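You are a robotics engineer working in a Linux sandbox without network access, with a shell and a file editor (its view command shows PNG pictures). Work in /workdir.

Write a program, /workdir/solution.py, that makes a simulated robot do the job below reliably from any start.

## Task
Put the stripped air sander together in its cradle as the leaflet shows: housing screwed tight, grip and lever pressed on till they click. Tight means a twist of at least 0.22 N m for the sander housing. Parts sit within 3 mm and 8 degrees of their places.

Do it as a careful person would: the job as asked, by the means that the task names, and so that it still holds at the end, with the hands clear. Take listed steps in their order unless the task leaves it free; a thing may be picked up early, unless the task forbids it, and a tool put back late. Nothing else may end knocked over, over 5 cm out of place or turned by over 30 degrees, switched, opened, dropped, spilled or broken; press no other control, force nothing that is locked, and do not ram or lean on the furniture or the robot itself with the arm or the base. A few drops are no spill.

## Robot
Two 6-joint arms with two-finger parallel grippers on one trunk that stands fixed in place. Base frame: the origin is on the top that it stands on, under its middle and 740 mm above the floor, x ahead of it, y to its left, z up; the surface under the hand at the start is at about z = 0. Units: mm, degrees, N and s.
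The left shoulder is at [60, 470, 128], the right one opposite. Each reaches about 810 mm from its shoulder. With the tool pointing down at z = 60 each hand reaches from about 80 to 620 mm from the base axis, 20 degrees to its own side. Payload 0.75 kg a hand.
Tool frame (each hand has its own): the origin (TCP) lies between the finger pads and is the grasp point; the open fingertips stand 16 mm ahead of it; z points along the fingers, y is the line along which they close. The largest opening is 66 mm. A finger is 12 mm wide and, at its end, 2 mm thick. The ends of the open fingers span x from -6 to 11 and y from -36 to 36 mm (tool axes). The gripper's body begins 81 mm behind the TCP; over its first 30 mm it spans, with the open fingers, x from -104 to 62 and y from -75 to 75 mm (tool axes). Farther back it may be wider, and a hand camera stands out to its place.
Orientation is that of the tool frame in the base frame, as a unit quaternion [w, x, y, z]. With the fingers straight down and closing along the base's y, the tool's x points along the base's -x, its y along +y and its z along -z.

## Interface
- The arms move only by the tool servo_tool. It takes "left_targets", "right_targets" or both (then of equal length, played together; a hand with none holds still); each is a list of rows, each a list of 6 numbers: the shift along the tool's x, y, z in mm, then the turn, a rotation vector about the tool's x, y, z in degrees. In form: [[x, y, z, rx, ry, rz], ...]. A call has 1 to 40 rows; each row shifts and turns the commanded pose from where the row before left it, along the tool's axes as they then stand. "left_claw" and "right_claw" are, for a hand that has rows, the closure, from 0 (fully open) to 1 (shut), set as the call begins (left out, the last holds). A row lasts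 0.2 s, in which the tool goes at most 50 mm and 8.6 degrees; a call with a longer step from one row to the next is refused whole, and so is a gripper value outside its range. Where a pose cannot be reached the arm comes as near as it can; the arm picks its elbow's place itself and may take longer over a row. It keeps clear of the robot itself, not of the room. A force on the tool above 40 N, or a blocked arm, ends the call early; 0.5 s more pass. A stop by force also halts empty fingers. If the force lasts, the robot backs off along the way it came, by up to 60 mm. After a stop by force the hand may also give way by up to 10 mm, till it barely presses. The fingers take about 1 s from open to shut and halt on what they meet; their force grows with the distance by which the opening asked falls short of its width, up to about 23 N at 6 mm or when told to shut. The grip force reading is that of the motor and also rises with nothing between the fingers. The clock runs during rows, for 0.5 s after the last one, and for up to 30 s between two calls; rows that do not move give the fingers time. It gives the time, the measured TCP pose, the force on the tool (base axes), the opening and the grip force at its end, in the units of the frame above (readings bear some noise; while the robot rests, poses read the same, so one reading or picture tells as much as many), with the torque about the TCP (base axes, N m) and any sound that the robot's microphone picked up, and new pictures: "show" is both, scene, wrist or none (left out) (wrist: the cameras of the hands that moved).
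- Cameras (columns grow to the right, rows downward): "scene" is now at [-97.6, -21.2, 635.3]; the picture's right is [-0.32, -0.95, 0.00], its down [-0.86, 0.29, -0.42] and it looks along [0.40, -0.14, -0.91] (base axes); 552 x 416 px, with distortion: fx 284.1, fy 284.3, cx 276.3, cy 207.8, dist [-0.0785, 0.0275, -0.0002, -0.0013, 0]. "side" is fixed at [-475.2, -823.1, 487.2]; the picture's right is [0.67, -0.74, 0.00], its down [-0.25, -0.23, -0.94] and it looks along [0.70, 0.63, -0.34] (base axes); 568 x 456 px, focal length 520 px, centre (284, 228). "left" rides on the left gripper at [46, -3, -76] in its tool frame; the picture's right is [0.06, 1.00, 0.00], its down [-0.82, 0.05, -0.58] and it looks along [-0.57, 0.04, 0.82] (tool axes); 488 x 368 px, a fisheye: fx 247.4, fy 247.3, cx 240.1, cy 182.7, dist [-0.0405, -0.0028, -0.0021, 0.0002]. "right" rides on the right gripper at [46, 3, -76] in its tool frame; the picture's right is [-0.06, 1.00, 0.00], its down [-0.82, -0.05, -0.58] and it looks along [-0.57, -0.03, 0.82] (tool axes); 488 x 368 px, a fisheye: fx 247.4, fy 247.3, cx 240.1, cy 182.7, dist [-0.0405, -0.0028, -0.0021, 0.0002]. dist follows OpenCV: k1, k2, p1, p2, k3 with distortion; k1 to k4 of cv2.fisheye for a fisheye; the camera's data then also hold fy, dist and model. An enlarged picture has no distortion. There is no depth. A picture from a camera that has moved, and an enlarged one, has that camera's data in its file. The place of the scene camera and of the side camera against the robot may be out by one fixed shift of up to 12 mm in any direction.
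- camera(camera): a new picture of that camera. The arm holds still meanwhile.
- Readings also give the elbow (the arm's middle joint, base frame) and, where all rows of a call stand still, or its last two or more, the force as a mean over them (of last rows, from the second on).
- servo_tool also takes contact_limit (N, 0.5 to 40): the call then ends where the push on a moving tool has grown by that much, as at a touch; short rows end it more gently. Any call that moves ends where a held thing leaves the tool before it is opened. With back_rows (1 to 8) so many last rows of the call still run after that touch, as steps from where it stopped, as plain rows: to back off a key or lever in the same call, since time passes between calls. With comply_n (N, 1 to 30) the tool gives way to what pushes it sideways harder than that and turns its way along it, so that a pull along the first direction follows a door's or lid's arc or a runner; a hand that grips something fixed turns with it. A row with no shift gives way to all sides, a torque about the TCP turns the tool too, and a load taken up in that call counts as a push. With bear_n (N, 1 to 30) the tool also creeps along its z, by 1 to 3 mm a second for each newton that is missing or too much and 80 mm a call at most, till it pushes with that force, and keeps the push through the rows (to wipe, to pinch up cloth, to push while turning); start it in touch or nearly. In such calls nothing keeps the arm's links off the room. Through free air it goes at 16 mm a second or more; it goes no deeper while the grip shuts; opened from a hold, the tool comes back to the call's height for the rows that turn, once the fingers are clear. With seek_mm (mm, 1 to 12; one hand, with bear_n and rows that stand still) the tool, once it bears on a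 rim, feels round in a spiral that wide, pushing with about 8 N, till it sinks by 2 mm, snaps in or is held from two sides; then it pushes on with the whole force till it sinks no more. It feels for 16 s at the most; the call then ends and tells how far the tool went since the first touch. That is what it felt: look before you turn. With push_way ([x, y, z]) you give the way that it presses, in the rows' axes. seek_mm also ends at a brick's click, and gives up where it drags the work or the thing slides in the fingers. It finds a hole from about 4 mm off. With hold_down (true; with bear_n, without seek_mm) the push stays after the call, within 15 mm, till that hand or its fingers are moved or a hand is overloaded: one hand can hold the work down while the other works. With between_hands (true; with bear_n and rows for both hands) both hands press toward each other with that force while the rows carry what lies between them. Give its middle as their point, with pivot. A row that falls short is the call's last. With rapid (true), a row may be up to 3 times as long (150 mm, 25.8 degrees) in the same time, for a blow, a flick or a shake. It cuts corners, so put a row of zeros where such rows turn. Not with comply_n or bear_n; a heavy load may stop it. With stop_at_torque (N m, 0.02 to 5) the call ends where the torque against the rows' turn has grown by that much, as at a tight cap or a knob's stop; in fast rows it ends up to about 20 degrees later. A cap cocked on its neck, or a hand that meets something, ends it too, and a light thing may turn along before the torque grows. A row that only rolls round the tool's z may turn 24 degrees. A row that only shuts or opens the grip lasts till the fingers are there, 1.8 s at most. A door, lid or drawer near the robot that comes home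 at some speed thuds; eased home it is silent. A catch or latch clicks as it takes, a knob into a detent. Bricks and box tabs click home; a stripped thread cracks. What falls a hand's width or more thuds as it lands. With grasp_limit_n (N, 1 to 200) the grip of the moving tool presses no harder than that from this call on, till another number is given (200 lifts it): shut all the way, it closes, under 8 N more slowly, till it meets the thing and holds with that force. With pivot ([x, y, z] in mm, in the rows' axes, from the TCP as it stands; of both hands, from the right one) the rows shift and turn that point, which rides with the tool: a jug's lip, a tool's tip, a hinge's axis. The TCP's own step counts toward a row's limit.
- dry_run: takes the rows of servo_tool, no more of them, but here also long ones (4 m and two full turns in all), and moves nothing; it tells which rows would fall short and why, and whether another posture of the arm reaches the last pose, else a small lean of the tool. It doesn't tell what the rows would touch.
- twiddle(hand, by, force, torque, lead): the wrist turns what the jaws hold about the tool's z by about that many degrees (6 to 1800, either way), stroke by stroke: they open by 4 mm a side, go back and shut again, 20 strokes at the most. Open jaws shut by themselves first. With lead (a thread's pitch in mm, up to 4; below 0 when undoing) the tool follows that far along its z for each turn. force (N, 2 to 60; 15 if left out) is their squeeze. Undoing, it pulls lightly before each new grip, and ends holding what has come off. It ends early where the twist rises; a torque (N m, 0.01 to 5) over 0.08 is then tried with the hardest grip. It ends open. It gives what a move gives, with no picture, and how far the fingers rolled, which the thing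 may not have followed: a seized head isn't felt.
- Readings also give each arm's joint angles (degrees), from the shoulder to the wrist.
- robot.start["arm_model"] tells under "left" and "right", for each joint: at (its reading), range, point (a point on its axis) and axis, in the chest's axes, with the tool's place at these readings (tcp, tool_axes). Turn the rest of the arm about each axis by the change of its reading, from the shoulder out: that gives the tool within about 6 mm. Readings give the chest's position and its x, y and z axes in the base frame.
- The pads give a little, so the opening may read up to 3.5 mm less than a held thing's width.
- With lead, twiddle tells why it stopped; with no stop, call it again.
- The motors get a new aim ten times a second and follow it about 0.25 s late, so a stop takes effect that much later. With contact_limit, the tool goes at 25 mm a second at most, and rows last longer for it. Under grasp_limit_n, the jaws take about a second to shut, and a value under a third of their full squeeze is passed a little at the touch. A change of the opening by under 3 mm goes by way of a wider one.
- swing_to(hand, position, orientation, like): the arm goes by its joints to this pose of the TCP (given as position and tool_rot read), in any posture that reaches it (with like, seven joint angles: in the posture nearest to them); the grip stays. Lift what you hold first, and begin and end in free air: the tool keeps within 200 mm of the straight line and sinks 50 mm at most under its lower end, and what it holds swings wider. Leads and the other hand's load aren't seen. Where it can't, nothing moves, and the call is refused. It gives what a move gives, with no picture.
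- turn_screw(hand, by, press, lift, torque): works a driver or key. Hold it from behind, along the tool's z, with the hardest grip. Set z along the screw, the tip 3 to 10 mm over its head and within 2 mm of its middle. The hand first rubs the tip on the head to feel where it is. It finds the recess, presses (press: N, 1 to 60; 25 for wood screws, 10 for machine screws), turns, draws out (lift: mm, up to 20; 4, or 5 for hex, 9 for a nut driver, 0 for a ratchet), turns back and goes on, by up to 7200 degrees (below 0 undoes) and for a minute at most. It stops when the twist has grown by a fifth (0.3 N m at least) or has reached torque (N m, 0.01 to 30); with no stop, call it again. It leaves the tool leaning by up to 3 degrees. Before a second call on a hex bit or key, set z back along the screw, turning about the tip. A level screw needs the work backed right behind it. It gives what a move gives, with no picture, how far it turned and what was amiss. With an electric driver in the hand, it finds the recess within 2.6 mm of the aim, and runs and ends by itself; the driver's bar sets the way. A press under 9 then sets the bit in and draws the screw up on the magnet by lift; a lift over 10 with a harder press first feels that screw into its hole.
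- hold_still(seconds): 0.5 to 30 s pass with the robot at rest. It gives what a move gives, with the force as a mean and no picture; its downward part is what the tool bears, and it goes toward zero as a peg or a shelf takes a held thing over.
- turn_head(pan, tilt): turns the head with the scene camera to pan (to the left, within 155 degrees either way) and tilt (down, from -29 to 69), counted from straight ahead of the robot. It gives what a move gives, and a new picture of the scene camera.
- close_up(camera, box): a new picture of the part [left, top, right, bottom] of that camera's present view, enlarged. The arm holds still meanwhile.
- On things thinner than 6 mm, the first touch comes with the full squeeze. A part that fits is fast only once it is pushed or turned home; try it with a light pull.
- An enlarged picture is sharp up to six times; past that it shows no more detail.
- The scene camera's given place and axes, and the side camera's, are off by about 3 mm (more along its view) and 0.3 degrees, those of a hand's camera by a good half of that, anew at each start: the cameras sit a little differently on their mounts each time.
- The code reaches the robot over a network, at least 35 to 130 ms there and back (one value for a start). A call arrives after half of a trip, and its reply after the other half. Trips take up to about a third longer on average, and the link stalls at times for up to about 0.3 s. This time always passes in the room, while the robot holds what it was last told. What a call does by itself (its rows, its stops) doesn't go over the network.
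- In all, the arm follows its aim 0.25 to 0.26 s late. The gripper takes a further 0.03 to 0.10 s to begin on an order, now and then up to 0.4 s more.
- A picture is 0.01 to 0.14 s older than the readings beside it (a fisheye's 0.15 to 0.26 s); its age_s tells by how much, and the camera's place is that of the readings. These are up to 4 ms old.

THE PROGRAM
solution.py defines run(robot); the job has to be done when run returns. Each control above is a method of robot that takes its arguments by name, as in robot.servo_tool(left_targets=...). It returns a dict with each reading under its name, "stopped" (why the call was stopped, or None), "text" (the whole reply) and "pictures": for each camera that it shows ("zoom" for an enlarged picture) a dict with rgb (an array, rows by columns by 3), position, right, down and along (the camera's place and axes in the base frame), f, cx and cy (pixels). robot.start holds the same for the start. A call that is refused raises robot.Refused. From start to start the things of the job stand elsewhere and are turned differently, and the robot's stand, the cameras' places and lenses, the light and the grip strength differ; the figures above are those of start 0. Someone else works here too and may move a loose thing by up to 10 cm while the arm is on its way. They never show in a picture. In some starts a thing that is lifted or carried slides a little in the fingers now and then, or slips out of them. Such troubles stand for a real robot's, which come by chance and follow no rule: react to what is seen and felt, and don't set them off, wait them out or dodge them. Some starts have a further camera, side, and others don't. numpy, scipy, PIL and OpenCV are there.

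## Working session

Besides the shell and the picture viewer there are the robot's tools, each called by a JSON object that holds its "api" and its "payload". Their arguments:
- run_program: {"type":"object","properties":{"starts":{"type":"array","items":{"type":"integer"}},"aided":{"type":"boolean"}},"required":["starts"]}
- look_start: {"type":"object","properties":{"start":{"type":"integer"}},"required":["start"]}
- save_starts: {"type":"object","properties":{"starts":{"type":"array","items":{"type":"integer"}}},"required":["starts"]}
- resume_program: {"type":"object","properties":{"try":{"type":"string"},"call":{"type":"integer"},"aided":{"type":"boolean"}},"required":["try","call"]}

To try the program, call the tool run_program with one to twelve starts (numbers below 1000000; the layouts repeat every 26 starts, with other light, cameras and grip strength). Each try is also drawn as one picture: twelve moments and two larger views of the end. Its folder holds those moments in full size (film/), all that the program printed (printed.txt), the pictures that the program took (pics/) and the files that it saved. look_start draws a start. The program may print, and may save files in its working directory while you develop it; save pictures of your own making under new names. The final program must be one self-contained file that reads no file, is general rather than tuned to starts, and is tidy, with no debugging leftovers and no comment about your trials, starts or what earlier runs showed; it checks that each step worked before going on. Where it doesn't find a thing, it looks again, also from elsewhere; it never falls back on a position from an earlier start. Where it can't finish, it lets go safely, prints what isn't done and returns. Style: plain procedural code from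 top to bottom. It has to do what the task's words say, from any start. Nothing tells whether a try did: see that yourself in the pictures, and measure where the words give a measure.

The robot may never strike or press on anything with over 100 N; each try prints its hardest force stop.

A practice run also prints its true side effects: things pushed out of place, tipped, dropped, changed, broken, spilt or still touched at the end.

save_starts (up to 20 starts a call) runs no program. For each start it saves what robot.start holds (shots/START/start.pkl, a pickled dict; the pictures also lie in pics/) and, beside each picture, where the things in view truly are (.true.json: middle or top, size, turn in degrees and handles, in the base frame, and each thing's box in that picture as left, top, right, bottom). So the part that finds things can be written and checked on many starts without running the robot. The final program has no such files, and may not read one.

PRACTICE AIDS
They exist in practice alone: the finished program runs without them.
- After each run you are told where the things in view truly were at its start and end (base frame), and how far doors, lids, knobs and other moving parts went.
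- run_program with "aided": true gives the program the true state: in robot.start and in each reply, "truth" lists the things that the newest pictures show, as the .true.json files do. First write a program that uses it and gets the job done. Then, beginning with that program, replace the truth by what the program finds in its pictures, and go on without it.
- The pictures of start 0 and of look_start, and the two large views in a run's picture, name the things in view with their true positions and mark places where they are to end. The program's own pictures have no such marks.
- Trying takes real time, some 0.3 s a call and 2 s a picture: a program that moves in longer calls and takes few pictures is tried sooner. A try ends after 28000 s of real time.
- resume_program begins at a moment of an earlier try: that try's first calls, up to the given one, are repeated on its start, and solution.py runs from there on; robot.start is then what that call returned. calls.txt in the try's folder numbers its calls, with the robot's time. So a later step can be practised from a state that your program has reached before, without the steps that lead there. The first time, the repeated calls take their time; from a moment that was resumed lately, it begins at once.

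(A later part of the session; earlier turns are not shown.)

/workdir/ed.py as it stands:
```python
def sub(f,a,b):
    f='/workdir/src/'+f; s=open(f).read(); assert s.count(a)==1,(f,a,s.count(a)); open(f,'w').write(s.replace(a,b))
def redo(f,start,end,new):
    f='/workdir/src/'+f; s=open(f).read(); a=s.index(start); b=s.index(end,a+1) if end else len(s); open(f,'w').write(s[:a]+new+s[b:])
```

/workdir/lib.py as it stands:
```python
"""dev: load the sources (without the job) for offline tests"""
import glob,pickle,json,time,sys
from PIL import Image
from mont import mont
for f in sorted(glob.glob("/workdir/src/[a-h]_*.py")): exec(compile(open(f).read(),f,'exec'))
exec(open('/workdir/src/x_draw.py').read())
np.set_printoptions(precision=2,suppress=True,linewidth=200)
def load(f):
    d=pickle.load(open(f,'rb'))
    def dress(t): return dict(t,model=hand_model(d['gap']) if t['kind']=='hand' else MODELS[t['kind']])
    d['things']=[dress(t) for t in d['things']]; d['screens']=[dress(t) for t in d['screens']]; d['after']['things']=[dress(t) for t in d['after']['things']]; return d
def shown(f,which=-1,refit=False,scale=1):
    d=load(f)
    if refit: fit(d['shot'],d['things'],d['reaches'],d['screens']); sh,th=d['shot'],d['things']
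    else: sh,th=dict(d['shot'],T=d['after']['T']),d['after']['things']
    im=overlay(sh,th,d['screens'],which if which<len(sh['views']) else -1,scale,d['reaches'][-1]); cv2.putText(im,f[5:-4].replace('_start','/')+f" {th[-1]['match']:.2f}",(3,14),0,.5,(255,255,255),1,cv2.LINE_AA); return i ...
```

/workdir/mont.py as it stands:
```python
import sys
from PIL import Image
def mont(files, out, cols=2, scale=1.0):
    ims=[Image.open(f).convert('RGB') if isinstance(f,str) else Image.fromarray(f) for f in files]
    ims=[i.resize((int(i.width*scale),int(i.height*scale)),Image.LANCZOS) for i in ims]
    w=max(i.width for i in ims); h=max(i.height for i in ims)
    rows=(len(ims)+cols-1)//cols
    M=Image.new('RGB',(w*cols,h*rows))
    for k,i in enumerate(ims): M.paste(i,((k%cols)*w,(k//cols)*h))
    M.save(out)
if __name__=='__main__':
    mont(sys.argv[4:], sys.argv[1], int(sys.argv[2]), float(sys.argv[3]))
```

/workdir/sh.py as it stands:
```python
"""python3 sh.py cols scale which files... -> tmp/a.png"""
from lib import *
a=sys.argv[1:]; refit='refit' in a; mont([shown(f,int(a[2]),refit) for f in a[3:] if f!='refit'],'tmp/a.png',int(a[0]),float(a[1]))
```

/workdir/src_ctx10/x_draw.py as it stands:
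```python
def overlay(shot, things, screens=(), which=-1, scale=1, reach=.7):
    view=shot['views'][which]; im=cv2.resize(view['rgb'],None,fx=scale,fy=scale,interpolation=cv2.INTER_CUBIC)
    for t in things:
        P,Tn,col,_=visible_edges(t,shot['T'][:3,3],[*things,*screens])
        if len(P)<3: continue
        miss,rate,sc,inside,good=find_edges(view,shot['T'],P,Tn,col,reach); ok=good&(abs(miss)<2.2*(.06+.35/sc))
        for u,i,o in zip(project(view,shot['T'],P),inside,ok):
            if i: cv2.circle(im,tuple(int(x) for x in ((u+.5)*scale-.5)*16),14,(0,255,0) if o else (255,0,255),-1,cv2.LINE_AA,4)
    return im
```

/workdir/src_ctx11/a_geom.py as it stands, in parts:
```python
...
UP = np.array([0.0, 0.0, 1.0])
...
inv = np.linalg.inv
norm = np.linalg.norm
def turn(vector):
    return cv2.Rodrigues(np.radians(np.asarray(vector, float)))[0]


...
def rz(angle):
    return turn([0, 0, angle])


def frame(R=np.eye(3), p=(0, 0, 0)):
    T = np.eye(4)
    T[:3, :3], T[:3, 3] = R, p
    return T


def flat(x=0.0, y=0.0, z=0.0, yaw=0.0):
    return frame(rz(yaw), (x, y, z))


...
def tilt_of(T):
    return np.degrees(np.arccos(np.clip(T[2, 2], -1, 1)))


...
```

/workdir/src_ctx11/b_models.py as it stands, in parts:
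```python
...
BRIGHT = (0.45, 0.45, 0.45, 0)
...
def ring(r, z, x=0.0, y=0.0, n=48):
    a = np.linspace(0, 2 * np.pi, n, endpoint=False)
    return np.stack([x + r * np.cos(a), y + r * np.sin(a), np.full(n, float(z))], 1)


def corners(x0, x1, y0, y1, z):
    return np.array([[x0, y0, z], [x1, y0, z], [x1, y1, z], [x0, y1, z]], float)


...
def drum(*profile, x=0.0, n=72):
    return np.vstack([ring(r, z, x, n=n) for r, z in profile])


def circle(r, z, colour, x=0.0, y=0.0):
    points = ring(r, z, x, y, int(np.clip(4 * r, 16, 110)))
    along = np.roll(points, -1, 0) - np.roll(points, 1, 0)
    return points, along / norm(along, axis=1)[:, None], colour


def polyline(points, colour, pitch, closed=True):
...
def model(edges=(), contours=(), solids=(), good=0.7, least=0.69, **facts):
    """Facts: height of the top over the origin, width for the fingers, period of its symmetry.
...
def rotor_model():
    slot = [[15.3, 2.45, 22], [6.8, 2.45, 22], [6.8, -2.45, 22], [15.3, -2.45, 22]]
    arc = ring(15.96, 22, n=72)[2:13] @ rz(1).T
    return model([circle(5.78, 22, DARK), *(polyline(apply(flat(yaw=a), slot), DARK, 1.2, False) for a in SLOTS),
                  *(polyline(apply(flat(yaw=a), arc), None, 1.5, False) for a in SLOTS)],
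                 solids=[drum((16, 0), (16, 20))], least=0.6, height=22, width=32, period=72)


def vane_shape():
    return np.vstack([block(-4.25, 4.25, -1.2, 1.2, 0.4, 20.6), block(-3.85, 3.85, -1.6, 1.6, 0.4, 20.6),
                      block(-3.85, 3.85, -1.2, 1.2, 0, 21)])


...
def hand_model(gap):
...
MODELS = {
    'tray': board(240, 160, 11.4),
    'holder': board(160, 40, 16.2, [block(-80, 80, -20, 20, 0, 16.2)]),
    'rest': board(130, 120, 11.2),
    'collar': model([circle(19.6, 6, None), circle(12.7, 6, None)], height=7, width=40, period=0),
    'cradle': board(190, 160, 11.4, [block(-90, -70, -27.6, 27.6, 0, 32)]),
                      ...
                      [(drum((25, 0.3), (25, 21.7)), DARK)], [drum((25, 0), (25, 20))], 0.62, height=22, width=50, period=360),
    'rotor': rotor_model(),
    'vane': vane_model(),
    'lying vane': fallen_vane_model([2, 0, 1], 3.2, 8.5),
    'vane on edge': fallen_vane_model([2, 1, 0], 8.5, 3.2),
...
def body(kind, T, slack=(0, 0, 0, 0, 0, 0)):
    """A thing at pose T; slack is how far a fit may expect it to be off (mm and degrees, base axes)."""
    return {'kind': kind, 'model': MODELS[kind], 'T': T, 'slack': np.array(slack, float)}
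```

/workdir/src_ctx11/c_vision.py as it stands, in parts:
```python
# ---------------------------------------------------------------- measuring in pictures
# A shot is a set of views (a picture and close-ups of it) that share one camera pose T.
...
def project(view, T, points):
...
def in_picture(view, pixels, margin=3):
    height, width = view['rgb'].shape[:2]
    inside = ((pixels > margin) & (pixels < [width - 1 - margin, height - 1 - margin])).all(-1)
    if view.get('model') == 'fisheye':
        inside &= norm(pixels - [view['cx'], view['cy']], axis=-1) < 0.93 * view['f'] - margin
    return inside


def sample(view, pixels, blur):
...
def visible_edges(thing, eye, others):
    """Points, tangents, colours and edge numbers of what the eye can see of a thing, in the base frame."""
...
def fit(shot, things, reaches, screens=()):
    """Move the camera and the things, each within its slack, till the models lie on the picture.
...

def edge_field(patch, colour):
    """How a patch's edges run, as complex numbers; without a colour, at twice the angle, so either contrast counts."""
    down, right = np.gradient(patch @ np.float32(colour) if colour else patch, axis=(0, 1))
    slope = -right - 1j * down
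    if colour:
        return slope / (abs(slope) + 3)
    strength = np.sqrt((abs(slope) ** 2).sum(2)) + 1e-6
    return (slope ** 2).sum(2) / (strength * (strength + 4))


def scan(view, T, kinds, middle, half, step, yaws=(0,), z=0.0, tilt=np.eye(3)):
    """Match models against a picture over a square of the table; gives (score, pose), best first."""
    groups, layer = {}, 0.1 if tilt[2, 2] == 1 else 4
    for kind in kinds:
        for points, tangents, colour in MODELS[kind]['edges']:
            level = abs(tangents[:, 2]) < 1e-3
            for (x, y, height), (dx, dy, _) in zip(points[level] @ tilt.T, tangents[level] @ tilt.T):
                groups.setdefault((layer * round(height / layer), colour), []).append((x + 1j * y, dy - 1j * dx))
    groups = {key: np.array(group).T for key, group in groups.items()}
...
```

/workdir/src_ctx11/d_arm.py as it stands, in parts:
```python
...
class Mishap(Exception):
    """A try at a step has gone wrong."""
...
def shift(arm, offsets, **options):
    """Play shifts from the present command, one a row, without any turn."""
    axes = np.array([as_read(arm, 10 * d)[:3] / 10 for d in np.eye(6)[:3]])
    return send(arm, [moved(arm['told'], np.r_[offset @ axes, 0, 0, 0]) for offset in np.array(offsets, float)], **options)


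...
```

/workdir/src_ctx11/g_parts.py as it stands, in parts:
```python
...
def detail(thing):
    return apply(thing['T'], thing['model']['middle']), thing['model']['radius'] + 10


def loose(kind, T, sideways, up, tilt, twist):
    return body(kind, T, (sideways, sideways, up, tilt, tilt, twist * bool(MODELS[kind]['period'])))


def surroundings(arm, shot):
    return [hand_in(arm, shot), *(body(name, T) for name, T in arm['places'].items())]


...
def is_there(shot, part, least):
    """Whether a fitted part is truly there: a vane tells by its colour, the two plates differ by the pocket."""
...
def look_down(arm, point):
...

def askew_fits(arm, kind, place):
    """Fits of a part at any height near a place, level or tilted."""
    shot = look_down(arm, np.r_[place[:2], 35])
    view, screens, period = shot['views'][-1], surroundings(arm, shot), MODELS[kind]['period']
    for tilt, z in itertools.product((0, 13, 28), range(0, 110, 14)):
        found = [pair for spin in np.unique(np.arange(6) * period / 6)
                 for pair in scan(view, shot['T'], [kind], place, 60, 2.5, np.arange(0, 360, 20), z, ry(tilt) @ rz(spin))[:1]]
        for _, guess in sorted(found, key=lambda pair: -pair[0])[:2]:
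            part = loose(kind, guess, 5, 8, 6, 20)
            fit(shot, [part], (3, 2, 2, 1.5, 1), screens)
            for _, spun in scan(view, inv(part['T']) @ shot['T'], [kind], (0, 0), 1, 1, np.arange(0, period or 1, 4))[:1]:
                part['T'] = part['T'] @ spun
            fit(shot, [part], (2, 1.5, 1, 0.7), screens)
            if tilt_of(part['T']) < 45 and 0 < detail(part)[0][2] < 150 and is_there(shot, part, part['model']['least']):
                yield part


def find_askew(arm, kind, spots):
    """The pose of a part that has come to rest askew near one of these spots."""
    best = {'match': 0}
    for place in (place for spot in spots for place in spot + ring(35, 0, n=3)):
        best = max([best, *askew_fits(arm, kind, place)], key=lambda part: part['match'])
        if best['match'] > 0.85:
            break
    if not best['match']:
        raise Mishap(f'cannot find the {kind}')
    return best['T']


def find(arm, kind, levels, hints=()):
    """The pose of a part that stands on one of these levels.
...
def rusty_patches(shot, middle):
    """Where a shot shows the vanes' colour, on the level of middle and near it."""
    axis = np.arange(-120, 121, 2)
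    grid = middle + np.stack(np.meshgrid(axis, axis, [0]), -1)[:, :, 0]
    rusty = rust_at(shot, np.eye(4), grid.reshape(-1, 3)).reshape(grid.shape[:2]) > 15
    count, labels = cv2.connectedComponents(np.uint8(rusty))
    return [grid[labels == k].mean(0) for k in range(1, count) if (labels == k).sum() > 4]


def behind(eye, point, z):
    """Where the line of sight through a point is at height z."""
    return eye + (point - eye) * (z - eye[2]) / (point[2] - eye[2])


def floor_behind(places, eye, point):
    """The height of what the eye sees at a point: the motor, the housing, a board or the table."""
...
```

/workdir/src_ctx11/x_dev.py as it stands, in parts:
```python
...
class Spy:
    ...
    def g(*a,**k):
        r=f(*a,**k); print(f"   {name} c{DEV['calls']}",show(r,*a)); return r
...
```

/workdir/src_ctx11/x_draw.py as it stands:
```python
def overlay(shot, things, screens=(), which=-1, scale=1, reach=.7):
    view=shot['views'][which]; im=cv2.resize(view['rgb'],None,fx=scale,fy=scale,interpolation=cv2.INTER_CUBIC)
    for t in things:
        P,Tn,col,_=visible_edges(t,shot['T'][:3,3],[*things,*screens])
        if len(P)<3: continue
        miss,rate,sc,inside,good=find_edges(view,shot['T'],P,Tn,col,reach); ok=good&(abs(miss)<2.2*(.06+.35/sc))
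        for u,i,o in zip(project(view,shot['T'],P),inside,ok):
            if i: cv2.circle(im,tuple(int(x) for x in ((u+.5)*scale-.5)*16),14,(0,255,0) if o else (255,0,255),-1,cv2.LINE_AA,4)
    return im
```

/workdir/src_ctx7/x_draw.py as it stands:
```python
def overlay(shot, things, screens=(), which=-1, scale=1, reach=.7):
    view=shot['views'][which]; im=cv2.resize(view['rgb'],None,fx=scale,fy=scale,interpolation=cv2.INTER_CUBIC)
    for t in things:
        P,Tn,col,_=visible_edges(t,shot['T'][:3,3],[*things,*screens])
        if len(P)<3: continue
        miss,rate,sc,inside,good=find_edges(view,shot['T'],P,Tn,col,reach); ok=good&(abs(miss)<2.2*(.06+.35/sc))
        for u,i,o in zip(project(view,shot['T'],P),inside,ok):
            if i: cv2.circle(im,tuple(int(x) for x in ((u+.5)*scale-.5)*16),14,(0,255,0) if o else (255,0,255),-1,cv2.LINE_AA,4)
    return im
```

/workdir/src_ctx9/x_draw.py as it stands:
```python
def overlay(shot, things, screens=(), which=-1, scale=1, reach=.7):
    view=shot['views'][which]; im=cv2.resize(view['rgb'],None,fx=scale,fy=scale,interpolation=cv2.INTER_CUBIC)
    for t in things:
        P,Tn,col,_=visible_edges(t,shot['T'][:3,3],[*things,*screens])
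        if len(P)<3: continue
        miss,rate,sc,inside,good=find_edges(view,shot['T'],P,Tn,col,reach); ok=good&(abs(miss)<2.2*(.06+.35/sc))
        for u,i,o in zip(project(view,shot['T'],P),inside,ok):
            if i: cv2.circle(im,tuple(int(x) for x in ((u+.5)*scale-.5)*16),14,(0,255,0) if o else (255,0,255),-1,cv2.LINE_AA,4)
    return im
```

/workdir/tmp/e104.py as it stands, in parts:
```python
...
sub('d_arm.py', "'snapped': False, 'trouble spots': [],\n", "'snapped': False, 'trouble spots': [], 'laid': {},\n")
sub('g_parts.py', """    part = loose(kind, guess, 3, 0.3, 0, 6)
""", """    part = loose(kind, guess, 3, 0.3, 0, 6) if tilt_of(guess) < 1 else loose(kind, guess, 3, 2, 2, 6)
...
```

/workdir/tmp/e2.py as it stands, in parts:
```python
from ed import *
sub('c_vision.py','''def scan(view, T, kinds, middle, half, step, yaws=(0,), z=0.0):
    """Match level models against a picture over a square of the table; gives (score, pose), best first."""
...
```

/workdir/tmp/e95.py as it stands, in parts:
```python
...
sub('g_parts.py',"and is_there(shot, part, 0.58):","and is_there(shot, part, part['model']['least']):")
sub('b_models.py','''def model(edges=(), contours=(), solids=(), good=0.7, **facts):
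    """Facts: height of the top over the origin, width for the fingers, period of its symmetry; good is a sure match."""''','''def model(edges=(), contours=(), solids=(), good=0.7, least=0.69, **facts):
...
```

View /workdir/tmp/a.png

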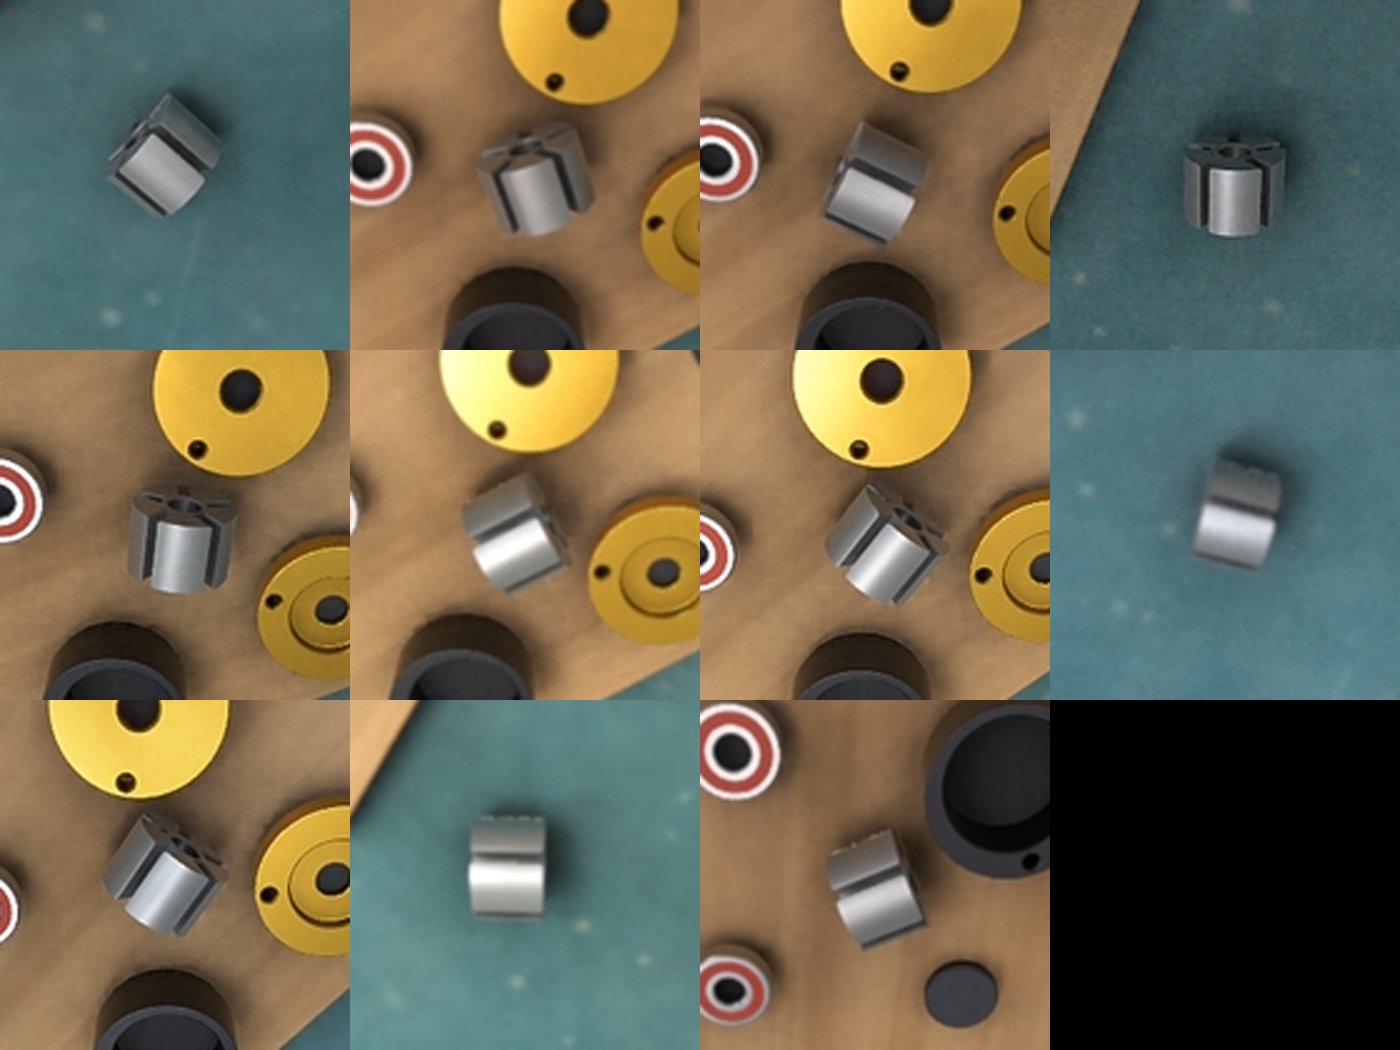

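```bash
cd /workdir && cat > tmp/e1.py <<'E'
from ed import *
redo('c_vision.py','def scan(','# -----------------',None) if False else None
s=open('src/c_vision.py').read()
a=s.index('def edge_field'); b=s.index('\n\n\n',s.index('def scan('))if '\n\n\n' in s[s.index('def scan('):] else len(s)
new='''def edge_field(view, pixels, colour):
    """How the edges run at a grid of pixels, as vectors; without a colour, at twice the angle, so either contrast counts."""
    inside = in_picture(view, pixels)
    pitch = np.median(norm(np.diff(pixels, axis=1), axis=2)[inside[:, 1:]]) if inside[:, 1:].any() else 1
    patch = cv2.GaussianBlur(sample(view, pixels, np.clip(0.4 * pitch, 0.5, 8)), (0, 0), 0.8)
    down, right = np.gradient(patch @ np.float32(colour) if colour else patch, axis=(0, 1))
    slope = -right - 1j * down
    if colour:
        field = slope / (abs(slope) + 3)
    else:
        strength = np.sqrt((abs(slope) ** 2).sum(2)) + 1e-6
        field = (slope ** 2).sum(2) / (strength * (strength + 4))
    return np.dstack([inside * field.real, inside * field.imag]).astype(np.float32)


def agreement(field, colour, size, points, normals):
    """How well edge points (complex, in grid steps) with these normals agree with a field, at each shift."""
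    at, ways = np.round(points) + size * (1 + 1j), normals ** (1 if colour else 2)
    kernel = np.zeros((2 * size + 1, 2 * size + 1, 2), np.float32)
    np.add.at(kernel, (at.imag.astype(int), at.real.astype(int)), np.c_[ways.real, ways.imag])
    return cv2.matchTemplate(field, kernel, cv2.TM_CCORR)


def square(middle, count, step):
    axis = np.arange(-count, count + 1) * step
    return middle + np.stack(np.meshgrid(axis, axis, [0]), -1)[:, :, 0]


def behind(eye, point, z):
    """Where the line of sight through a point is at height z."""
    return eye + (point - eye) * (z - eye[2]) / (point[..., 2:] - eye[2])


def scan(view, T, kinds, middle, half, step, yaws=(0,), z=0.0):
    """Match upright models against a picture over a square of the table; gives (score, pose), best first."""
    groups = {}
    for kind in kinds:
        for points, tangents, colour in MODELS[kind]['edges']:
            level = abs(tangents[:, 2]) < 1e-3
            for (x, y, height), (dx, dy, _) in zip(points[level], tangents[level]):
                groups.setdefault((round(height, 1), colour), []).append((x + 1j * y, dy - 1j * dx))
    groups = {key: np.array(group).T for key, group in groups.items()}
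    size = int(max(abs(g[0]).max() for g in groups.values()) / step) + 2
    grid, scores = square(np.r_[middle[:2], z], int(half / step) + size, step), 0
    for (height, colour), (points, normals) in groups.items():
        field = edge_field(view, project(view, T, grid + height * UP), colour)
        scores += np.array([agreement(field, colour, size, points * spin / step, normals * spin)
                            for spin in np.exp(1j * np.radians(yaws))])
    best, which = scores.max(0) / sum(g.shape[1] for g in groups.values()), scores.argmax(0)
    results = []
    for _ in range(5):
        row, column = np.unravel_index(best.argmax(), best.shape)
        if best[row, column] > 0:
            results.append((float(best[row, column]), flat(*grid[row + size, column + size], yaws[which[row, column]])))
        cv2.circle(best, (int(column), int(row)), max(2, size // 2), 0, -1)
    return results


def hunt(shot, kind, middle, half, attitudes, step=2.5):
    """Match a model in any of these attitudes against a shot, on the level of middle and near it; gives poses, best first."""
    view, eye, shape = shot['views'][-1], shot['T'][:3, 3], MODELS[kind]
    size = int(1.5 * shape['radius'] / step) + 2
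    grid, results = square(middle, int(half / step) + size, step), []
    fields = {part[-1]: edge_field(view, project(view, shot['T'], grid), part[-1]) for part in shape['edges'] + shape['contours']}
    for R in attitudes:
        T = frame(R, middle - R @ shape['middle'])
        points, tangents, colours, _ = visible_edges(body(kind, T), eye, [])
        at, ahead = ((behind(eye, p, middle[2]) - middle) @ [1, 1j, 0] for p in (points, points + tangents))
        normals, score = 1j * (at - ahead) / np.sqrt(abs(at - ahead)), 0
        for colour, field in fields.items():
            own = (colours == (colour or 0)).all(1)
            score += agreement(field, colour, size, at[own] / step, normals[own])
        _, best, _, (column, row) = cv2.minMaxLoc(score)
        results.append((best / (abs(normals) ** 2).sum(), frame(R, T[:3, 3] + grid[row + size, column + size] - middle)))
    return [T for _, T in sorted(results, key=lambda pair: -pair[0])]'''
print(repr(s[b:b+50]))
open('src/c_vision.py','w').write(s[:a]+new+s[b:])
sub('g_parts.py','''def behind(eye, point, z):
    """Where the line of sight through a point is at height z."""
    return eye + (point - eye) * (z - eye[2]) / (point[2] - eye[2])


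''','')
sub('g_parts.py','''    axis = np.arange(-120, 121, 2)
    grid = middle + np.stack(np.meshgrid(axis, axis, [0]), -1)[:, :, 0]
''','''    grid = square(middle, 60, 2)
''')
redo('g_parts.py','def askew_fits','def find_askew','''def askew_fits(arm, kind, place):
    """Fits of a part at any height near a place, level or tilted."""
    shot = look_down(arm, np.r_[place[:2], 35])
    view, screens, period = shot['views'][-1], surroundings(arm, shot), MODELS[kind]['period']
    tilts = np.zeros(3), *ring(17, 0, n=6), *ring(34, 0, n=10)
    attitudes = [turn(tilt) @ rz(yaw) for tilt in tilts for yaw in range(0, period or 1, 12)]
    for z in range(10, 125, 16):
        for guess in hunt(shot, kind, np.r_[place[:2], z], 60, attitudes)[:max(3, len(attitudes) // 40)]:
            part = loose(kind, guess, 5, 8, 6, 20)
            fit(shot, [part], (4, 3, 2, 2, 1.5, 1), screens)
            for _, spun in scan(view, inv(part['T']) @ shot['T'], [kind], (0, 0), 1, 1, np.arange(0, period or 1, 4))[:1]:
                part['T'] = part['T'] @ spun
            fit(shot, [part], (2, 1.5, 1, 0.7), screens)
            if tilt_of(part['T']) < 50 and 0 < detail(part)[0][2] < 150 and is_there(shot, part, part['model']['least']):
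                yield part


''')
E
cat ed.py; PYTHONPATH=$PYTHONPATH:. python3 tmp/e1.py; grep -n "def askew_fits" -A22 src/g_parts.py | tail -8
cat > tmp/h3.py <<'E'
from lib import *
import random
def search(f,kind):
    global look_down,surroundings
    d=load(f); shot=d['shot']; v=shot['views'][-1]
    ray=shot['T'][:3,:3]@[(243.5-v['cx'])/v['f'],(243.5-v['cy'])/v['f'],1]; place=behind(shot['T'][:3,3],shot['T'][:3,3]+ray,35)
    import lib; lib.look_down=lambda *a:shot; lib.surroundings=lambda *a:d['screens']
    t0=time.time(); r=sorted(askew_fits(None,kind,place),key=lambda p:-p['match']); return r,time.time()-t0
if sys.argv[1]=='lever':
  S=pickle.load(open('tmp/l3.pkl','rb'))
  for c in (126,129,132,175,227,353,356,362,414,417):
    r,t=search(S[c],'lever'); print(c,round(t),[(round(p['match'],2),round(tilt_of(p['T']))) for p in r[:5]],flush=True)
else:
  L=[o for o in pickle.load(open('tmp/h2.pkl','rb')) if o[3]>.76]; random.Random(0).shuffle(L); n={}
  for f,b,kind,m in L:
    n[kind]=n.get(kind,0)+1
    if n[kind]>5: continue
    T=pickle.load(open(b,'rb'))['after']['things'][0]['T']
    r,t=search(f,kind); print(b[5:],m,round(tilt_of(T)),'|',round(t),[(round(p['match'],2),round(tilt_of(p['T'])),round(norm(p['T'][:3,3]-T[:3,3]))) for p in r[:2]],flush=True)
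E
export OMP_NUM_THREADS=1 OPENBLAS_NUM_THREADS=1; (PYTHONPATH=$PYTHONPATH:. python3 tmp/h3.py lever > tmp/o1.txt 2>&1 &) ; PYTHONPATH=$PYTHONPATH:. python3 tmp/h3.py other | sort -t_ -k3; cat tmp/o1.txt
```

```text
def sub(f,a,b):
    f='/workdir/src/'+f; s=open(f).read(); assert s.count(a)==1,(f,a,s.count(a)); open(f,'w').write(s.replace(a,b))
def redo(f,start,end,new):
    f='/workdir/src/'+f; s=open(f).read(); a=s.index(start); b=s.index(end,a+1) if end else len(s); open(f,'w').write(s[:a]+new+s[b:])
'\n\n\n'
97-
98-
99-def find_askew(arm, kind, spots):
100-    """The pose of a part that has come to rest askew near one of these spots."""
101-    best = {'match': 0}
102-    for place in (place for spot in spots for place in spot + ring(35, 0, n=3)):
103-        best = max([best, *askew_fits(arm, kind, place)], key=lambda part: part['match'])
104-        if best['match'] > 0.85:
042_start111/f750_bearing.pkl 0.79 20 | 1 [(0.79, 19, 1), (0.78, 20, 0)]
042_start109/f1296_bearing.pkl 0.87 2 | 1 [(0.88, 1, 2), (0.87, 2, 1)]
042_start109/f1199_bearing.pkl 0.9 3 | 1 [(0.9, 0, 6), (0.9, 0, 7)]
042_start104/f1018_bearing.pkl 1.0 14 | 1 [(1.0, 16, 0), (1.0, 16, 2)]
042_start104/f1065_bearing.pkl 1.0 15 | 1 [(1.0, 19, 2), (1.0, 21, 6)]
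042_start106/f1240_cylinder.pkl 0.8 1 | 33 [(0.8, 1, 0), (0.8, 1, 0)]
042_start106/f3748_cylinder.pkl 0.8 1 | 33 [(0.8, 1, 0), (0.8, 1, 0)]
042_start115/f213_cylinder.pkl 0.81 1 | 32 [(0.81, 1, 0)]
042_start107/f486_cylinder.pkl 0.85 1 | 34 [(0.85, 1, 0), (0.85, 1, 0)]
042_start107/f290_cylinder.pkl 0.86 1 | 33 []
042_start115/f2369_grip.pkl 0.77 21 | 2 [(0.77, 21, 1), (0.71, 29, 21)]
042_start115/f2417_grip.pkl 0.8 20 | 2 [(0.8, 19, 0), (0.78, 30, 7)]
042_start115/f3057_grip.pkl 0.8 25 | 2 [(0.76, 29, 7), (0.73, 17, 2)]
042_start115/f3091_grip.pkl 0.81 17 | 2 [(0.82, 17, 1), (0.82, 17, 1)]
042_start107/f8081_grip.pkl 0.86 22 | 2 [(0.86, 22, 1), (0.85, 22, 1)]
043_start106/f3619_lowerplate.pkl 0.84 16 | 31 [(0.83, 15, 1), (0.83, 16, 1)]
043_start106/f283_lowerplate.pkl 0.85 13 | 33 [(0.84, 15, 0), (0.84, 15, 0)]
043_start106/f484_lowerplate.pkl 0.87 14 | 33 [(0.87, 14, 0), (0.87, 14, 0)]
043_start106/f4491_lowerplate.pkl 0.92 15 | 32 [(0.89, 8, 1), (0.85, 5, 1)]
042_start109/f129_lowerplate.pkl 0.97 14 | 30 [(0.97, 14, 1), (0.96, 14, 1)]
042_start110/f4948_rotor.pkl 0.78 1 | 3 [(0.77, 1, 1), (0.76, 0, 3)]
042_start110/f3179_rotor.pkl 0.78 3 | 3 [(0.78, 1, 4), (0.78, 1, 4)]
042_start107/f3147_rotor.pkl 0.83 6 | 4 [(0.8, 1, 9), (0.8, 2, 6)]
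042_start107/f4041_rotor.pkl 0.84 4 | 4 [(0.84, 4, 0), (0.84, 4, 2)]
042_start110/f3958_rotor.pkl 0.87 2 | 3 [(0.87, 4, 5), (0.86, 3, 0)]
043_start106/f2893_upperplate.pkl 0.88 3 | 32 []
043_start106/f4886_upperplate.pkl 0.89 2 | 33 []
042_start106/f8538_upperplate.pkl 0.9 1 | 31 [(0.91, 1, 1), (0.91, 0, 0)]
042_start106/f8316_upperplate.pkl 0.92 1 | 30 [(0.92, 1, 0), (0.92, 1, 0)]
042_start107/f6844_upperplate.pkl 1.0 9 | 35 [(1.0, 19, 2), (1.0, 22, 2)]
126 45 [(0.95, 40), (0.89, 37), (0.74, 20), (0.72, 20), (0.71, 20)]
129 46 [(0.92, 40), (0.88, 37), (0.87, 37), (0.72, 19), (0.72, 39)]
132 46 [(0.88, 36), (0.87, 36), (0.87, 36), (0.83, 16), (0.78, 38)]
175 45 [(0.9, 34), (0.88, 36), (0.87, 35), (0.87, 35), (0.84, 36)]
227 43 [(0.92, 35), (0.88, 33), (0.87, 34), (0.82, 38), (0.82, 37)]
353 43 [(0.89, 31), (0.87, 31), (0.81, 35), (0.8, 35), (0.8, 35)]
356 45 [(0.83, 31), (0.79, 29), (0.78, 36), (0.78, 6), (0.76, 3)]
362 48 [(0.87, 12), (0.79, 15), (0.77, 14), (0.76, 8), (0.76, 4)]
414 46 [(0.94, 31), (0.89, 35), (0.84, 30), (0.75, 2), (0.74, 34)]
417 46 [(0.73, 16), (0.72, 15), (0.69, 31), (0.69, 15), (0.69, 16)]
```

```bash
cd /workdir && cat > tmp/h4.py <<'E'
from lib import *
import cProfile,pstats
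S=pickle.load(open('tmp/l3.pkl','rb')); d=load(S[126]); shot=d['shot']
tilts = np.zeros(3), *ring(17, 0, n=6), *ring(34, 0, n=10)
att = [turn(tilt) @ rz(yaw) for tilt in tilts for yaw in range(0, 360, 12)]
for kind in('lever','cylinder'):
    p=cProfile.Profile(); p.enable(); hunt(shot,kind,np.array([200,-500,25.]),60,att); p.disable(); st=pstats.Stats(p); print(kind,st.total_tt,[(k[2][:30],round(v[2],2)) for k,v in sorted(st.stats.items(),key=lambda kv:-kv[1][2])[:5]])
d=load('runs/042_start107/f290_cylinder.pkl'); shot=d['shot']; v=shot['views'][-1]
ray=shot['T'][:3,:3]@[(243.5-v['cx'])/v['f'],(243.5-v['cy'])/v['f'],1]; print(behind(shot['T'][:3,3],shot['T'][:3,3]+ray,35), d['after']['things'][0]['T'][:3,3])
E
PYTHONPATH=$PYTHONPATH:. python3 tmp/h4.py; python3 sh.py 1 1 -1 runs/042_start107/f290_cylinder.pkl
```

```text
lever 1.121671842 [('<matchTemplate>', 0.82), ('hidden', 0.06), ("<method 'reduce' of 'numpy.ufu", 0.05), ('hunt', 0.02), ('visible_edges', 0.02)]
cylinder 1.950912756 [('<matchTemplate>', 1.23), ('contour', 0.12), ('hidden', 0.07), ("<method 'reduce' of 'numpy.ufu", 0.07), ('hunt', 0.04)]
[288.39 -38.95  35.  ] [262.4  -52.88  48.19]
```

```bash
cd /workdir && cat > tmp/e2.py <<'E'
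from ed import *
redo('g_parts.py','def askew_fits','def find(arm','''def refit(shot, kind, guess, screens):
    """Fit a part that may be tilted and turned any way, from a rough guess."""
    part, spins = loose(kind, guess, 5, 8, 6, 20), np.arange(0, MODELS[kind]['period'] or 1, 4)
    fit(shot, [part], (4, 3, 2, 2, 1.5, 1), screens)
    for _, spun in scan(shot['views'][-1], inv(part['T']) @ shot['T'], [kind], (0, 0), 1, 1, spins)[:1]:
        part['T'] = part['T'] @ spun
    fit(shot, [part], (2, 1.5, 1, 0.7), screens)
    return part


def askew_fits(arm, kind, place):
    """Fits of a part at any height near a place, level or tilted."""
    shot = look_down(arm, np.r_[place[:2], 35])
    screens, shape = surroundings(arm, shot), MODELS[kind]
    for z, tilts in itertools.product(range(10, 125, 16), ([np.zeros(3)], ring(17, 0, n=6), ring(34, 0, n=10))):
        attitudes = [turn(tilt) @ rz(yaw) for tilt in tilts for yaw in range(0, shape['period'] or 1, 12)]
        for guess in hunt(shot, kind, np.r_[place[:2], z], 60, attitudes)[:2 + len(attitudes) // 80]:
            part = refit(shot, kind, guess, screens)
            if tilt_of(part['T']) < 50 and 0 < detail(part)[0][2] < 150 and is_there(shot, part, shape['least']):
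                yield part


def find_askew(arm, kind, spots):
    """The pose of a part that has come to rest askew near one of these spots."""
    best = {'match': 0}
    for spot in spots:
        fits = [part for place in spot + ring(35, 0, n=3) for part in askew_fits(arm, kind, place)]
        best = max([best, *fits], key=lambda part: part['match'])
        if best['match'] > 0.85:
            break
    if not best['match']:
        raise Mishap(f'cannot find the {kind}')
    return best['T']


''')
E
PYTHONPATH=$PYTHONPATH:. python3 tmp/e2.py; sed -i 's/^import random/import random; cv2.setNumThreads(1)/; s/if n\[kind\]>5: continue/if n[kind]>5 or kind not in("cylinder","rotor"): continue/' tmp/h3.py
export OMP_NUM_THREADS=1 OPENBLAS_NUM_THREADS=1; (PYTHONPATH=$PYTHONPATH:. python3 tmp/h3.py lever > tmp/o1.txt 2>&1 &) ; PYTHONPATH=$PYTHONPATH:. python3 tmp/h3.py other | sort -t_ -k3; sleep 30; cat tmp/o1.txt
```

```text
042_start106/f3748_cylinder.pkl 0.8 1 | 31 [(0.8, 1, 0), (0.8, 1, 0)]
042_start106/f1240_cylinder.pkl 0.8 1 | 33 [(0.8, 1, 0), (0.8, 1, 0)]
042_start115/f213_cylinder.pkl 0.81 1 | 31 [(0.8, 1, 0), (0.71, 1, 0)]
042_start107/f486_cylinder.pkl 0.85 1 | 32 [(0.85, 1, 0), (0.85, 1, 0)]
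042_start107/f290_cylinder.pkl 0.86 1 | 32 [(0.86, 1, 0), (0.85, 1, 0)]
042_start110/f4948_rotor.pkl 0.78 1 | 5 [(0.77, 1, 1), (0.76, 0, 3)]
042_start110/f3179_rotor.pkl 0.78 3 | 5 [(0.78, 1, 4), (0.78, 1, 4)]
042_start107/f3147_rotor.pkl 0.83 6 | 5 [(0.84, 1, 8), (0.8, 1, 7)]
042_start107/f4041_rotor.pkl 0.84 4 | 5 [(0.84, 4, 1), (0.84, 4, 1)]
042_start110/f3958_rotor.pkl 0.87 2 | 5 [(0.87, 3, 0), (0.87, 4, 5)]
126 43 [(0.95, 40), (0.89, 37), (0.74, 20), (0.72, 20), (0.71, 20)]
129 43 [(0.92, 40), (0.88, 37), (0.87, 37), (0.72, 19), (0.72, 39)]
132 44 [(0.88, 36), (0.87, 36), (0.87, 36), (0.83, 16), (0.78, 38)]
175 44 [(0.9, 34), (0.88, 36), (0.87, 35), (0.87, 35), (0.75, 26)]
```

```bash
cd /workdir && pkill -f h3.py; cat > tmp/h4.py <<'E'
from lib import *
import cProfile,pstats,lib
S=pickle.load(open('tmp/l3.pkl','rb')); d=load(S[126]); shot=d['shot']
lib.look_down=lambda *a:shot; lib.surroundings=lambda *a:d['screens']
p=cProfile.Profile(); p.enable(); list(askew_fits(None,'lever',np.array([200,-500,25.]))); p.disable(); st=pstats.Stats(p); print(st.total_tt,[(k[2][:30],v[0],round(v[3],2)) for k,v in sorted(st.stats.items(),key=lambda kv:-kv[1][3])[:12]])
E
PYTHONPATH=$PYTHONPATH:. python3 tmp/h4.py
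```

```text
46.17764923900003 [('askew_fits', 9, 46.18), ('agreement', 27840, 38.57), ('refit', 88, 37.31), ('<matchTemplate>', 27840, 37.03), ('scan', 88, 32.97), ('hunt', 24, 8.78), ('fit', 176, 4.33), ('find_edges', 1760, 2.44), ('visible_edges', 4960, 2.08), ('hidden', 9360, 1.54), ('sample', 5592, 1.07), ('<remap>', 5592, 1.01)]
```

```bash
cd /workdir && cat > tmp/e3.py <<'E'
from ed import *
sub('g_parts.py','''    part, spins = loose(kind, guess, 5, 8, 6, 20), np.arange(0, MODELS[kind]['period'] or 1, 4)
    fit(shot, [part], (4, 3, 2, 2, 1.5, 1), screens)
    for _, spun in scan(shot['views'][-1], inv(part['T']) @ shot['T'], [kind], (0, 0), 1, 1, spins)[:1]:
        part['T'] = part['T'] @ spun
''','''    part, spins = loose(kind, guess, 5, 8, 6, 20), np.arange(0, MODELS[kind]['period'], 4)
    fit(shot, [part], (4, 3, 2, 2, 1.5, 1), screens)
    if len(spins) and kind != 'lever' and part['match'] > 0.4:
        for _, spun in scan(shot['views'][-1], inv(part['T']) @ shot['T'], [kind], (0, 0), 1, 1, spins)[:1]:
            part['T'] = part['T'] @ spun
''')
sub('b_models.py','''def vane_shape():''','''def lying_rotor_model():
    """On its side the rotor rests on a slot, so the land between two others is on top."""
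    barrel = drum((16, -10.8), (16, 10.8))[:, [2, 0, 1]] + 15.8 * UP
    land = corners(-10, 10, -7.2, 7.2, 30.1)
    return model([polyline(land[:2], BRIGHT, 1, False), polyline(land[2:], BRIGHT, 1, False)], [(barrel, None)], [barrel],
                 height=32, width=32, period=180)


def vane_shape():''')
sub('b_models.py',"""    'rotor': rotor_model(),
""","""    'rotor': rotor_model(),
    'lying rotor': lying_rotor_model(),
""")
E
PYTHONPATH=$PYTHONPATH:. python3 tmp/e3.py; cat > tmp/r1.py <<'E'
from lib import *
ims=[]
def go(shot,place,screens):
    parts=[loose('lying rotor',T,3,2,0,10) for z in(16,28) for T in hunt(shot,'lying rotor',np.r_[place[:2],z],110,[rz(y) for y in range(0,180,10)])[:4]]
    for p in parts: fit(shot,[p],(3,2,1.5,1,.7),screens)
    return parts
for f in sorted(glob.glob('runs/048_start*/rotor_?.pkl')):
    d=pickle.load(open(f,'rb')); sh=d['shot']; v=sh['views'][-1]; t=d['truth']
    screens=[dict(kind='hand',model=hand_model(d['gap']),T=d['hand'],slack=np.zeros(6)),*(body(n,T) for n,T in d['places'].items())]
    t0=time.time(); parts=go(sh,d['place'],screens); b=max(parts,key=lambda p:p['match'])
    print(f[14:],round(time.time()-t0,1),(b['T'][:3,3]+15.8*UP-t['centre']).round(1),[(round(p['match'],2),int(norm(p['T'][:2,3]-t['centre'][:2]))) for p in parts])
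    u=project(v,sh['T'],np.array(t['centre'],float)).astype(int)*3
    ims.append(np.pad(overlay(sh,[b],screens,-1,3),((110,110),(110,110),(0,0)))[u[1]:u[1]+220,u[0]:u[0]+220])
mont(ims,'tmp/a.png',6,1)
E
PYTHONPATH=$PYTHONPATH:. python3 tmp/r1.py
```

```text
156/rotor_0.pkl 0.4 [-7.9  1.3  0.7] [(0.65, 7), (0.6, 6), (0.75, 7), (0.48, 5), (0.62, 9), (0.6, 9), (0.31, 135), (0.29, 114)]
156/rotor_1.pkl 0.4 [-8.5  1.5  0.1] [(0.8, 8), (0.64, 9), (0.65, 9), (0.45, 9), (0.56, 11), (0.59, 11), (0.41, 13), (0.41, 11)]
158/rotor_0.pkl 0.4 [ 12.4  -2.6 -12.6] [(0.45, 12), (0.43, 12), (0.4, 13), (0.36, 11), (0.38, 6), (0.42, 7), (0.4, 6), (0.42, 6)]
158/rotor_1.pkl 0.4 [1.7 2.3 0.2] [(0.63, 4), (0.47, 3), (0.56, 4), (0.47, 5), (0.72, 2), (0.73, 2), (0.46, 4), (0.43, 5)]
163/rotor_0.pkl 0.3 [  4.8  -5.2 -10.9] [(0.82, 7), (0.82, 7), (0.81, 7), (0.37, 49), (0.55, 3), (0.51, 3), (0.31, 52), (0.28, 52)]
163/rotor_1.pkl 0.3 [ 0.5 -2.4 -0.7] [(0.58, 1), (0.7, 3), (0.43, 1), (0.65, 4), (0.52, 2), (0.78, 2), (0.5, 0), (0.4, 1)]
164/rotor_0.pkl 0.3 [ 5.8 -4.3 -0.1] [(0.49, 7), (0.41, 159), (0.49, 7), (0.38, 7), (0.25, 109), (0.3, 111), (0.29, 109), (0.39, 157)]
164/rotor_1.pkl 0.3 [ 2.8  0.2 -0.9] [(0.64, 2), (0.72, 2), (0.46, 5), (0.43, 2), (0.51, 2), (0.47, 2), (0.44, 2), (0.35, 6)]
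166/rotor_0.pkl 0.3 [ 9.3 -8.1 -0. ] [(0.42, 17), (0.43, 17), (0.43, 17), (0.38, 15), (0.5, 9), (0.48, 9), (0.55, 12), (0.25, 52)]
166/rotor_1.pkl 0.3 [ 3.2 -1.6 -0. ] [(0.6, 6), (0.47, 6), (0.62, 6), (0.32, 7), (0.64, 3), (0.6, 4), (0.65, 3), (0.26, 48)]
167/rotor_0.pkl 0.3 [-0.1 -4.5 -1.8] [(0.72, 8), (0.42, 11), (0.57, 9), (0.53, 8), (0.8, 4), (0.83, 4), (0.32, 51), (0.38, 6)]
167/rotor_1.pkl 0.3 [-0.1 -4.  -0.7] [(0.63, 5), (0.63, 5), (0.43, 7), (0.63, 5), (0.64, 3), (0.55, 7), (0.24, 49), (0.64, 4)]
169/rotor_0.pkl 0.4 [ 10.9 -10.8 -12.8] [(0.55, 16), (0.55, 16), (0.56, 15), (0.32, 14), (0.5, 9), (0.5, 9), (0.39, 10), (0.36, 7)]
169/rotor_1.pkl 0.4 [  7.   -2.9 -12.1] [(0.65, 8), (0.67, 7), (0.55, 8), (0.46, 8), (0.66, 6), (0.54, 3), (0.66, 6), (0.23, 49)]
171/rotor_0.pkl 0.3 [-0.9  4.3 -1.9] [(0.69, 4), (0.69, 4), (0.51, 9), (0.22, 115), (0.41, 15), (0.46, 15), (0.54, 8), (0.24, 118)]
171/rotor_1.pkl 0.4 [-0.8  7.7 -0.2] [(0.46, 7), (0.45, 9), (0.42, 10), (0.48, 7), (0.43, 11), (0.46, 11), (0.47, 11), (0.46, 9)]
173/rotor_0.pkl 0.4 [ -1.3  -9.9 -13.2] [(0.52, 9), (0.39, 10), (0.38, 8), (0.45, 10), (0.44, 7), (0.44, 7), (0.28, 47), (0.4, 8)]
173/rotor_1.pkl 0.4 [-4.5 -1.  -0.3] [(0.48, 8), (0.39, 7), (0.61, 5), (0.39, 7), (0.68, 4), (0.68, 4), (0.51, 5), (0.36, 6)]
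174/rotor_0.pkl 0.4 [-4.8 -3.7 -1.3] [(0.87, 6), (0.87, 6), (0.87, 6), (0.42, 10), (0.66, 8), (0.68, 8), (0.66, 8), (0.23, 135)]
174/rotor_1.pkl 0.4 [-6.9 -2.9  9.5] [(0.59, 9), (0.59, 9), (0.59, 9), (0.36, 7), (0.59, 7), (0.65, 7), (0.45, 7), (0.58, 7)]
176/rotor_0.pkl 0.3 [ 3.  -3.5 -1.1] [(0.67, 10), (0.67, 10), (0.57, 11), (0.55, 10), (0.77, 4), (0.77, 4), (0.5, 2), (0.2, 126)]
176/rotor_1.pkl 0.3 [  4.3  -6.3 -11.8] [(0.71, 7), (0.62, 4), (0.48, 7), (0.63, 4), (0.69, 4), (0.69, 4), (0.39, 4), (0.69, 4)]
```

View /workdir/tmp/a.png

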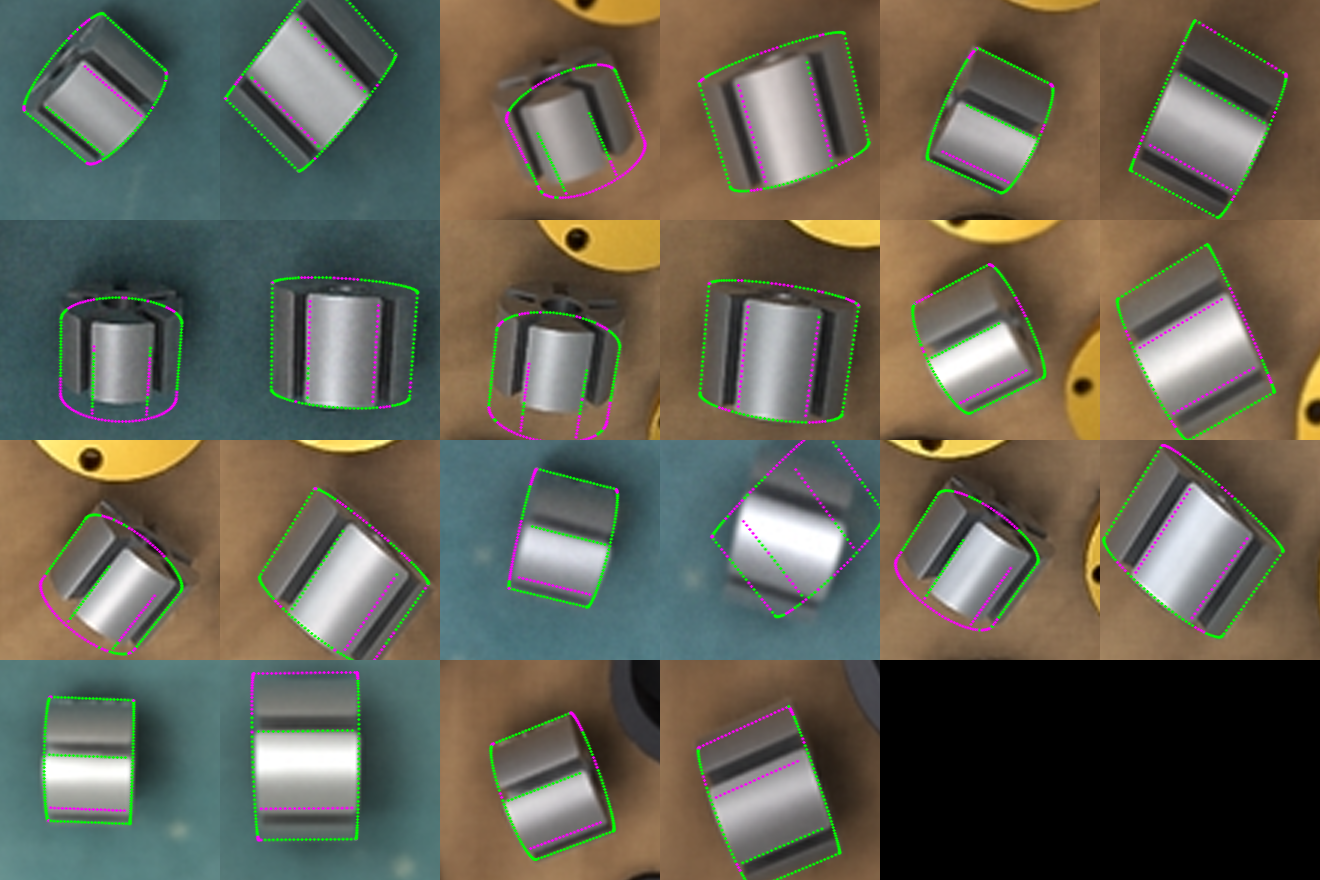

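```bash
cd /workdir && cat > tmp/r2.py <<'E'
from lib import *
D=[]
for f in sorted(glob.glob('runs/048_start*/rotor_?.pkl')):
    d=pickle.load(open(f,'rb')); d['screens']=[dict(kind='hand',model=hand_model(d['gap']),T=d['hand'],slack=np.zeros(6)),*(body(n,T) for n,T in d['places'].items())]; D.append(d)
def make(w,L,col):
    barrel = drum((16, -L), (16, L))[:, [2, 0, 1]] + 15.8 * UP
    a=np.radians(np.linspace(-w,w,7)); arc=np.c_[np.full(7,L),16*np.sin(a),15.8+16*np.cos(a)]
    land=np.vstack([arc,arc*[-1,-1,1]])
    return model([polyline(land,col,1)],[(barrel,None)],[barrel],height=32,width=32,period=180)
for w,L,col in [(29,10.8,BRIGHT),(31,10.8,BRIGHT),(33,10.8,BRIGHT),(31,11,BRIGHT),(31,10.8,None)]:
    MODELS['lying rotor']=make(w,L,col); R=[]
    for d in D:
        sh=d['shot']; c=np.array(d['truth']['centre'])
        parts=[loose('lying rotor',T,3,.5,0,10) for z in(16,28) for T in hunt(sh,'lying rotor',np.r_[d['place'][:2],z],110,[rz(y) for y in range(0,180,10)],1.5)[:4]]
        for p in parts: fit(sh,[p],(4,3,2,1.5,1,.7),d['screens'])
        b=max(parts,key=lambda p:p['match']); e=b['T'][:3,3]+15.8*UP-c
        R.append((b['match'],norm(e[:2]),e[2],max([p['match'] for p in parts if norm(p['T'][:2,3]-c[:2])>30]+[0])))
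    R=np.array(R); print(w,L,col is None,'match',np.sort(R[:,0])[[0,1,2,10,-1]],'xy',R[:,1].max().round(),'wrong z',(abs(R[:,2])>5).sum(),'false',R[:,3].max().round(2))
E
PYTHONPATH=$PYTHONPATH:. python3 tmp/r2.py
```

```text
29 10.8 False match [0.66 0.78 0.8  0.88 0.97] xy 9.0 wrong z 1 false 0.55
31 10.8 False match [0.61 0.66 0.66 0.86 0.94] xy 12.0 wrong z 4 false 0.48
33 10.8 False match [0.57 0.59 0.65 0.74 0.85] xy 10.0 wrong z 5 false 0.53
31 11 False match [0.64 0.68 0.73 0.85 0.93] xy 12.0 wrong z 5 false 0.51
31 10.8 True match [0.57 0.6  0.63 0.76 0.94] xy 56.0 wrong z 8 false 0.63
```

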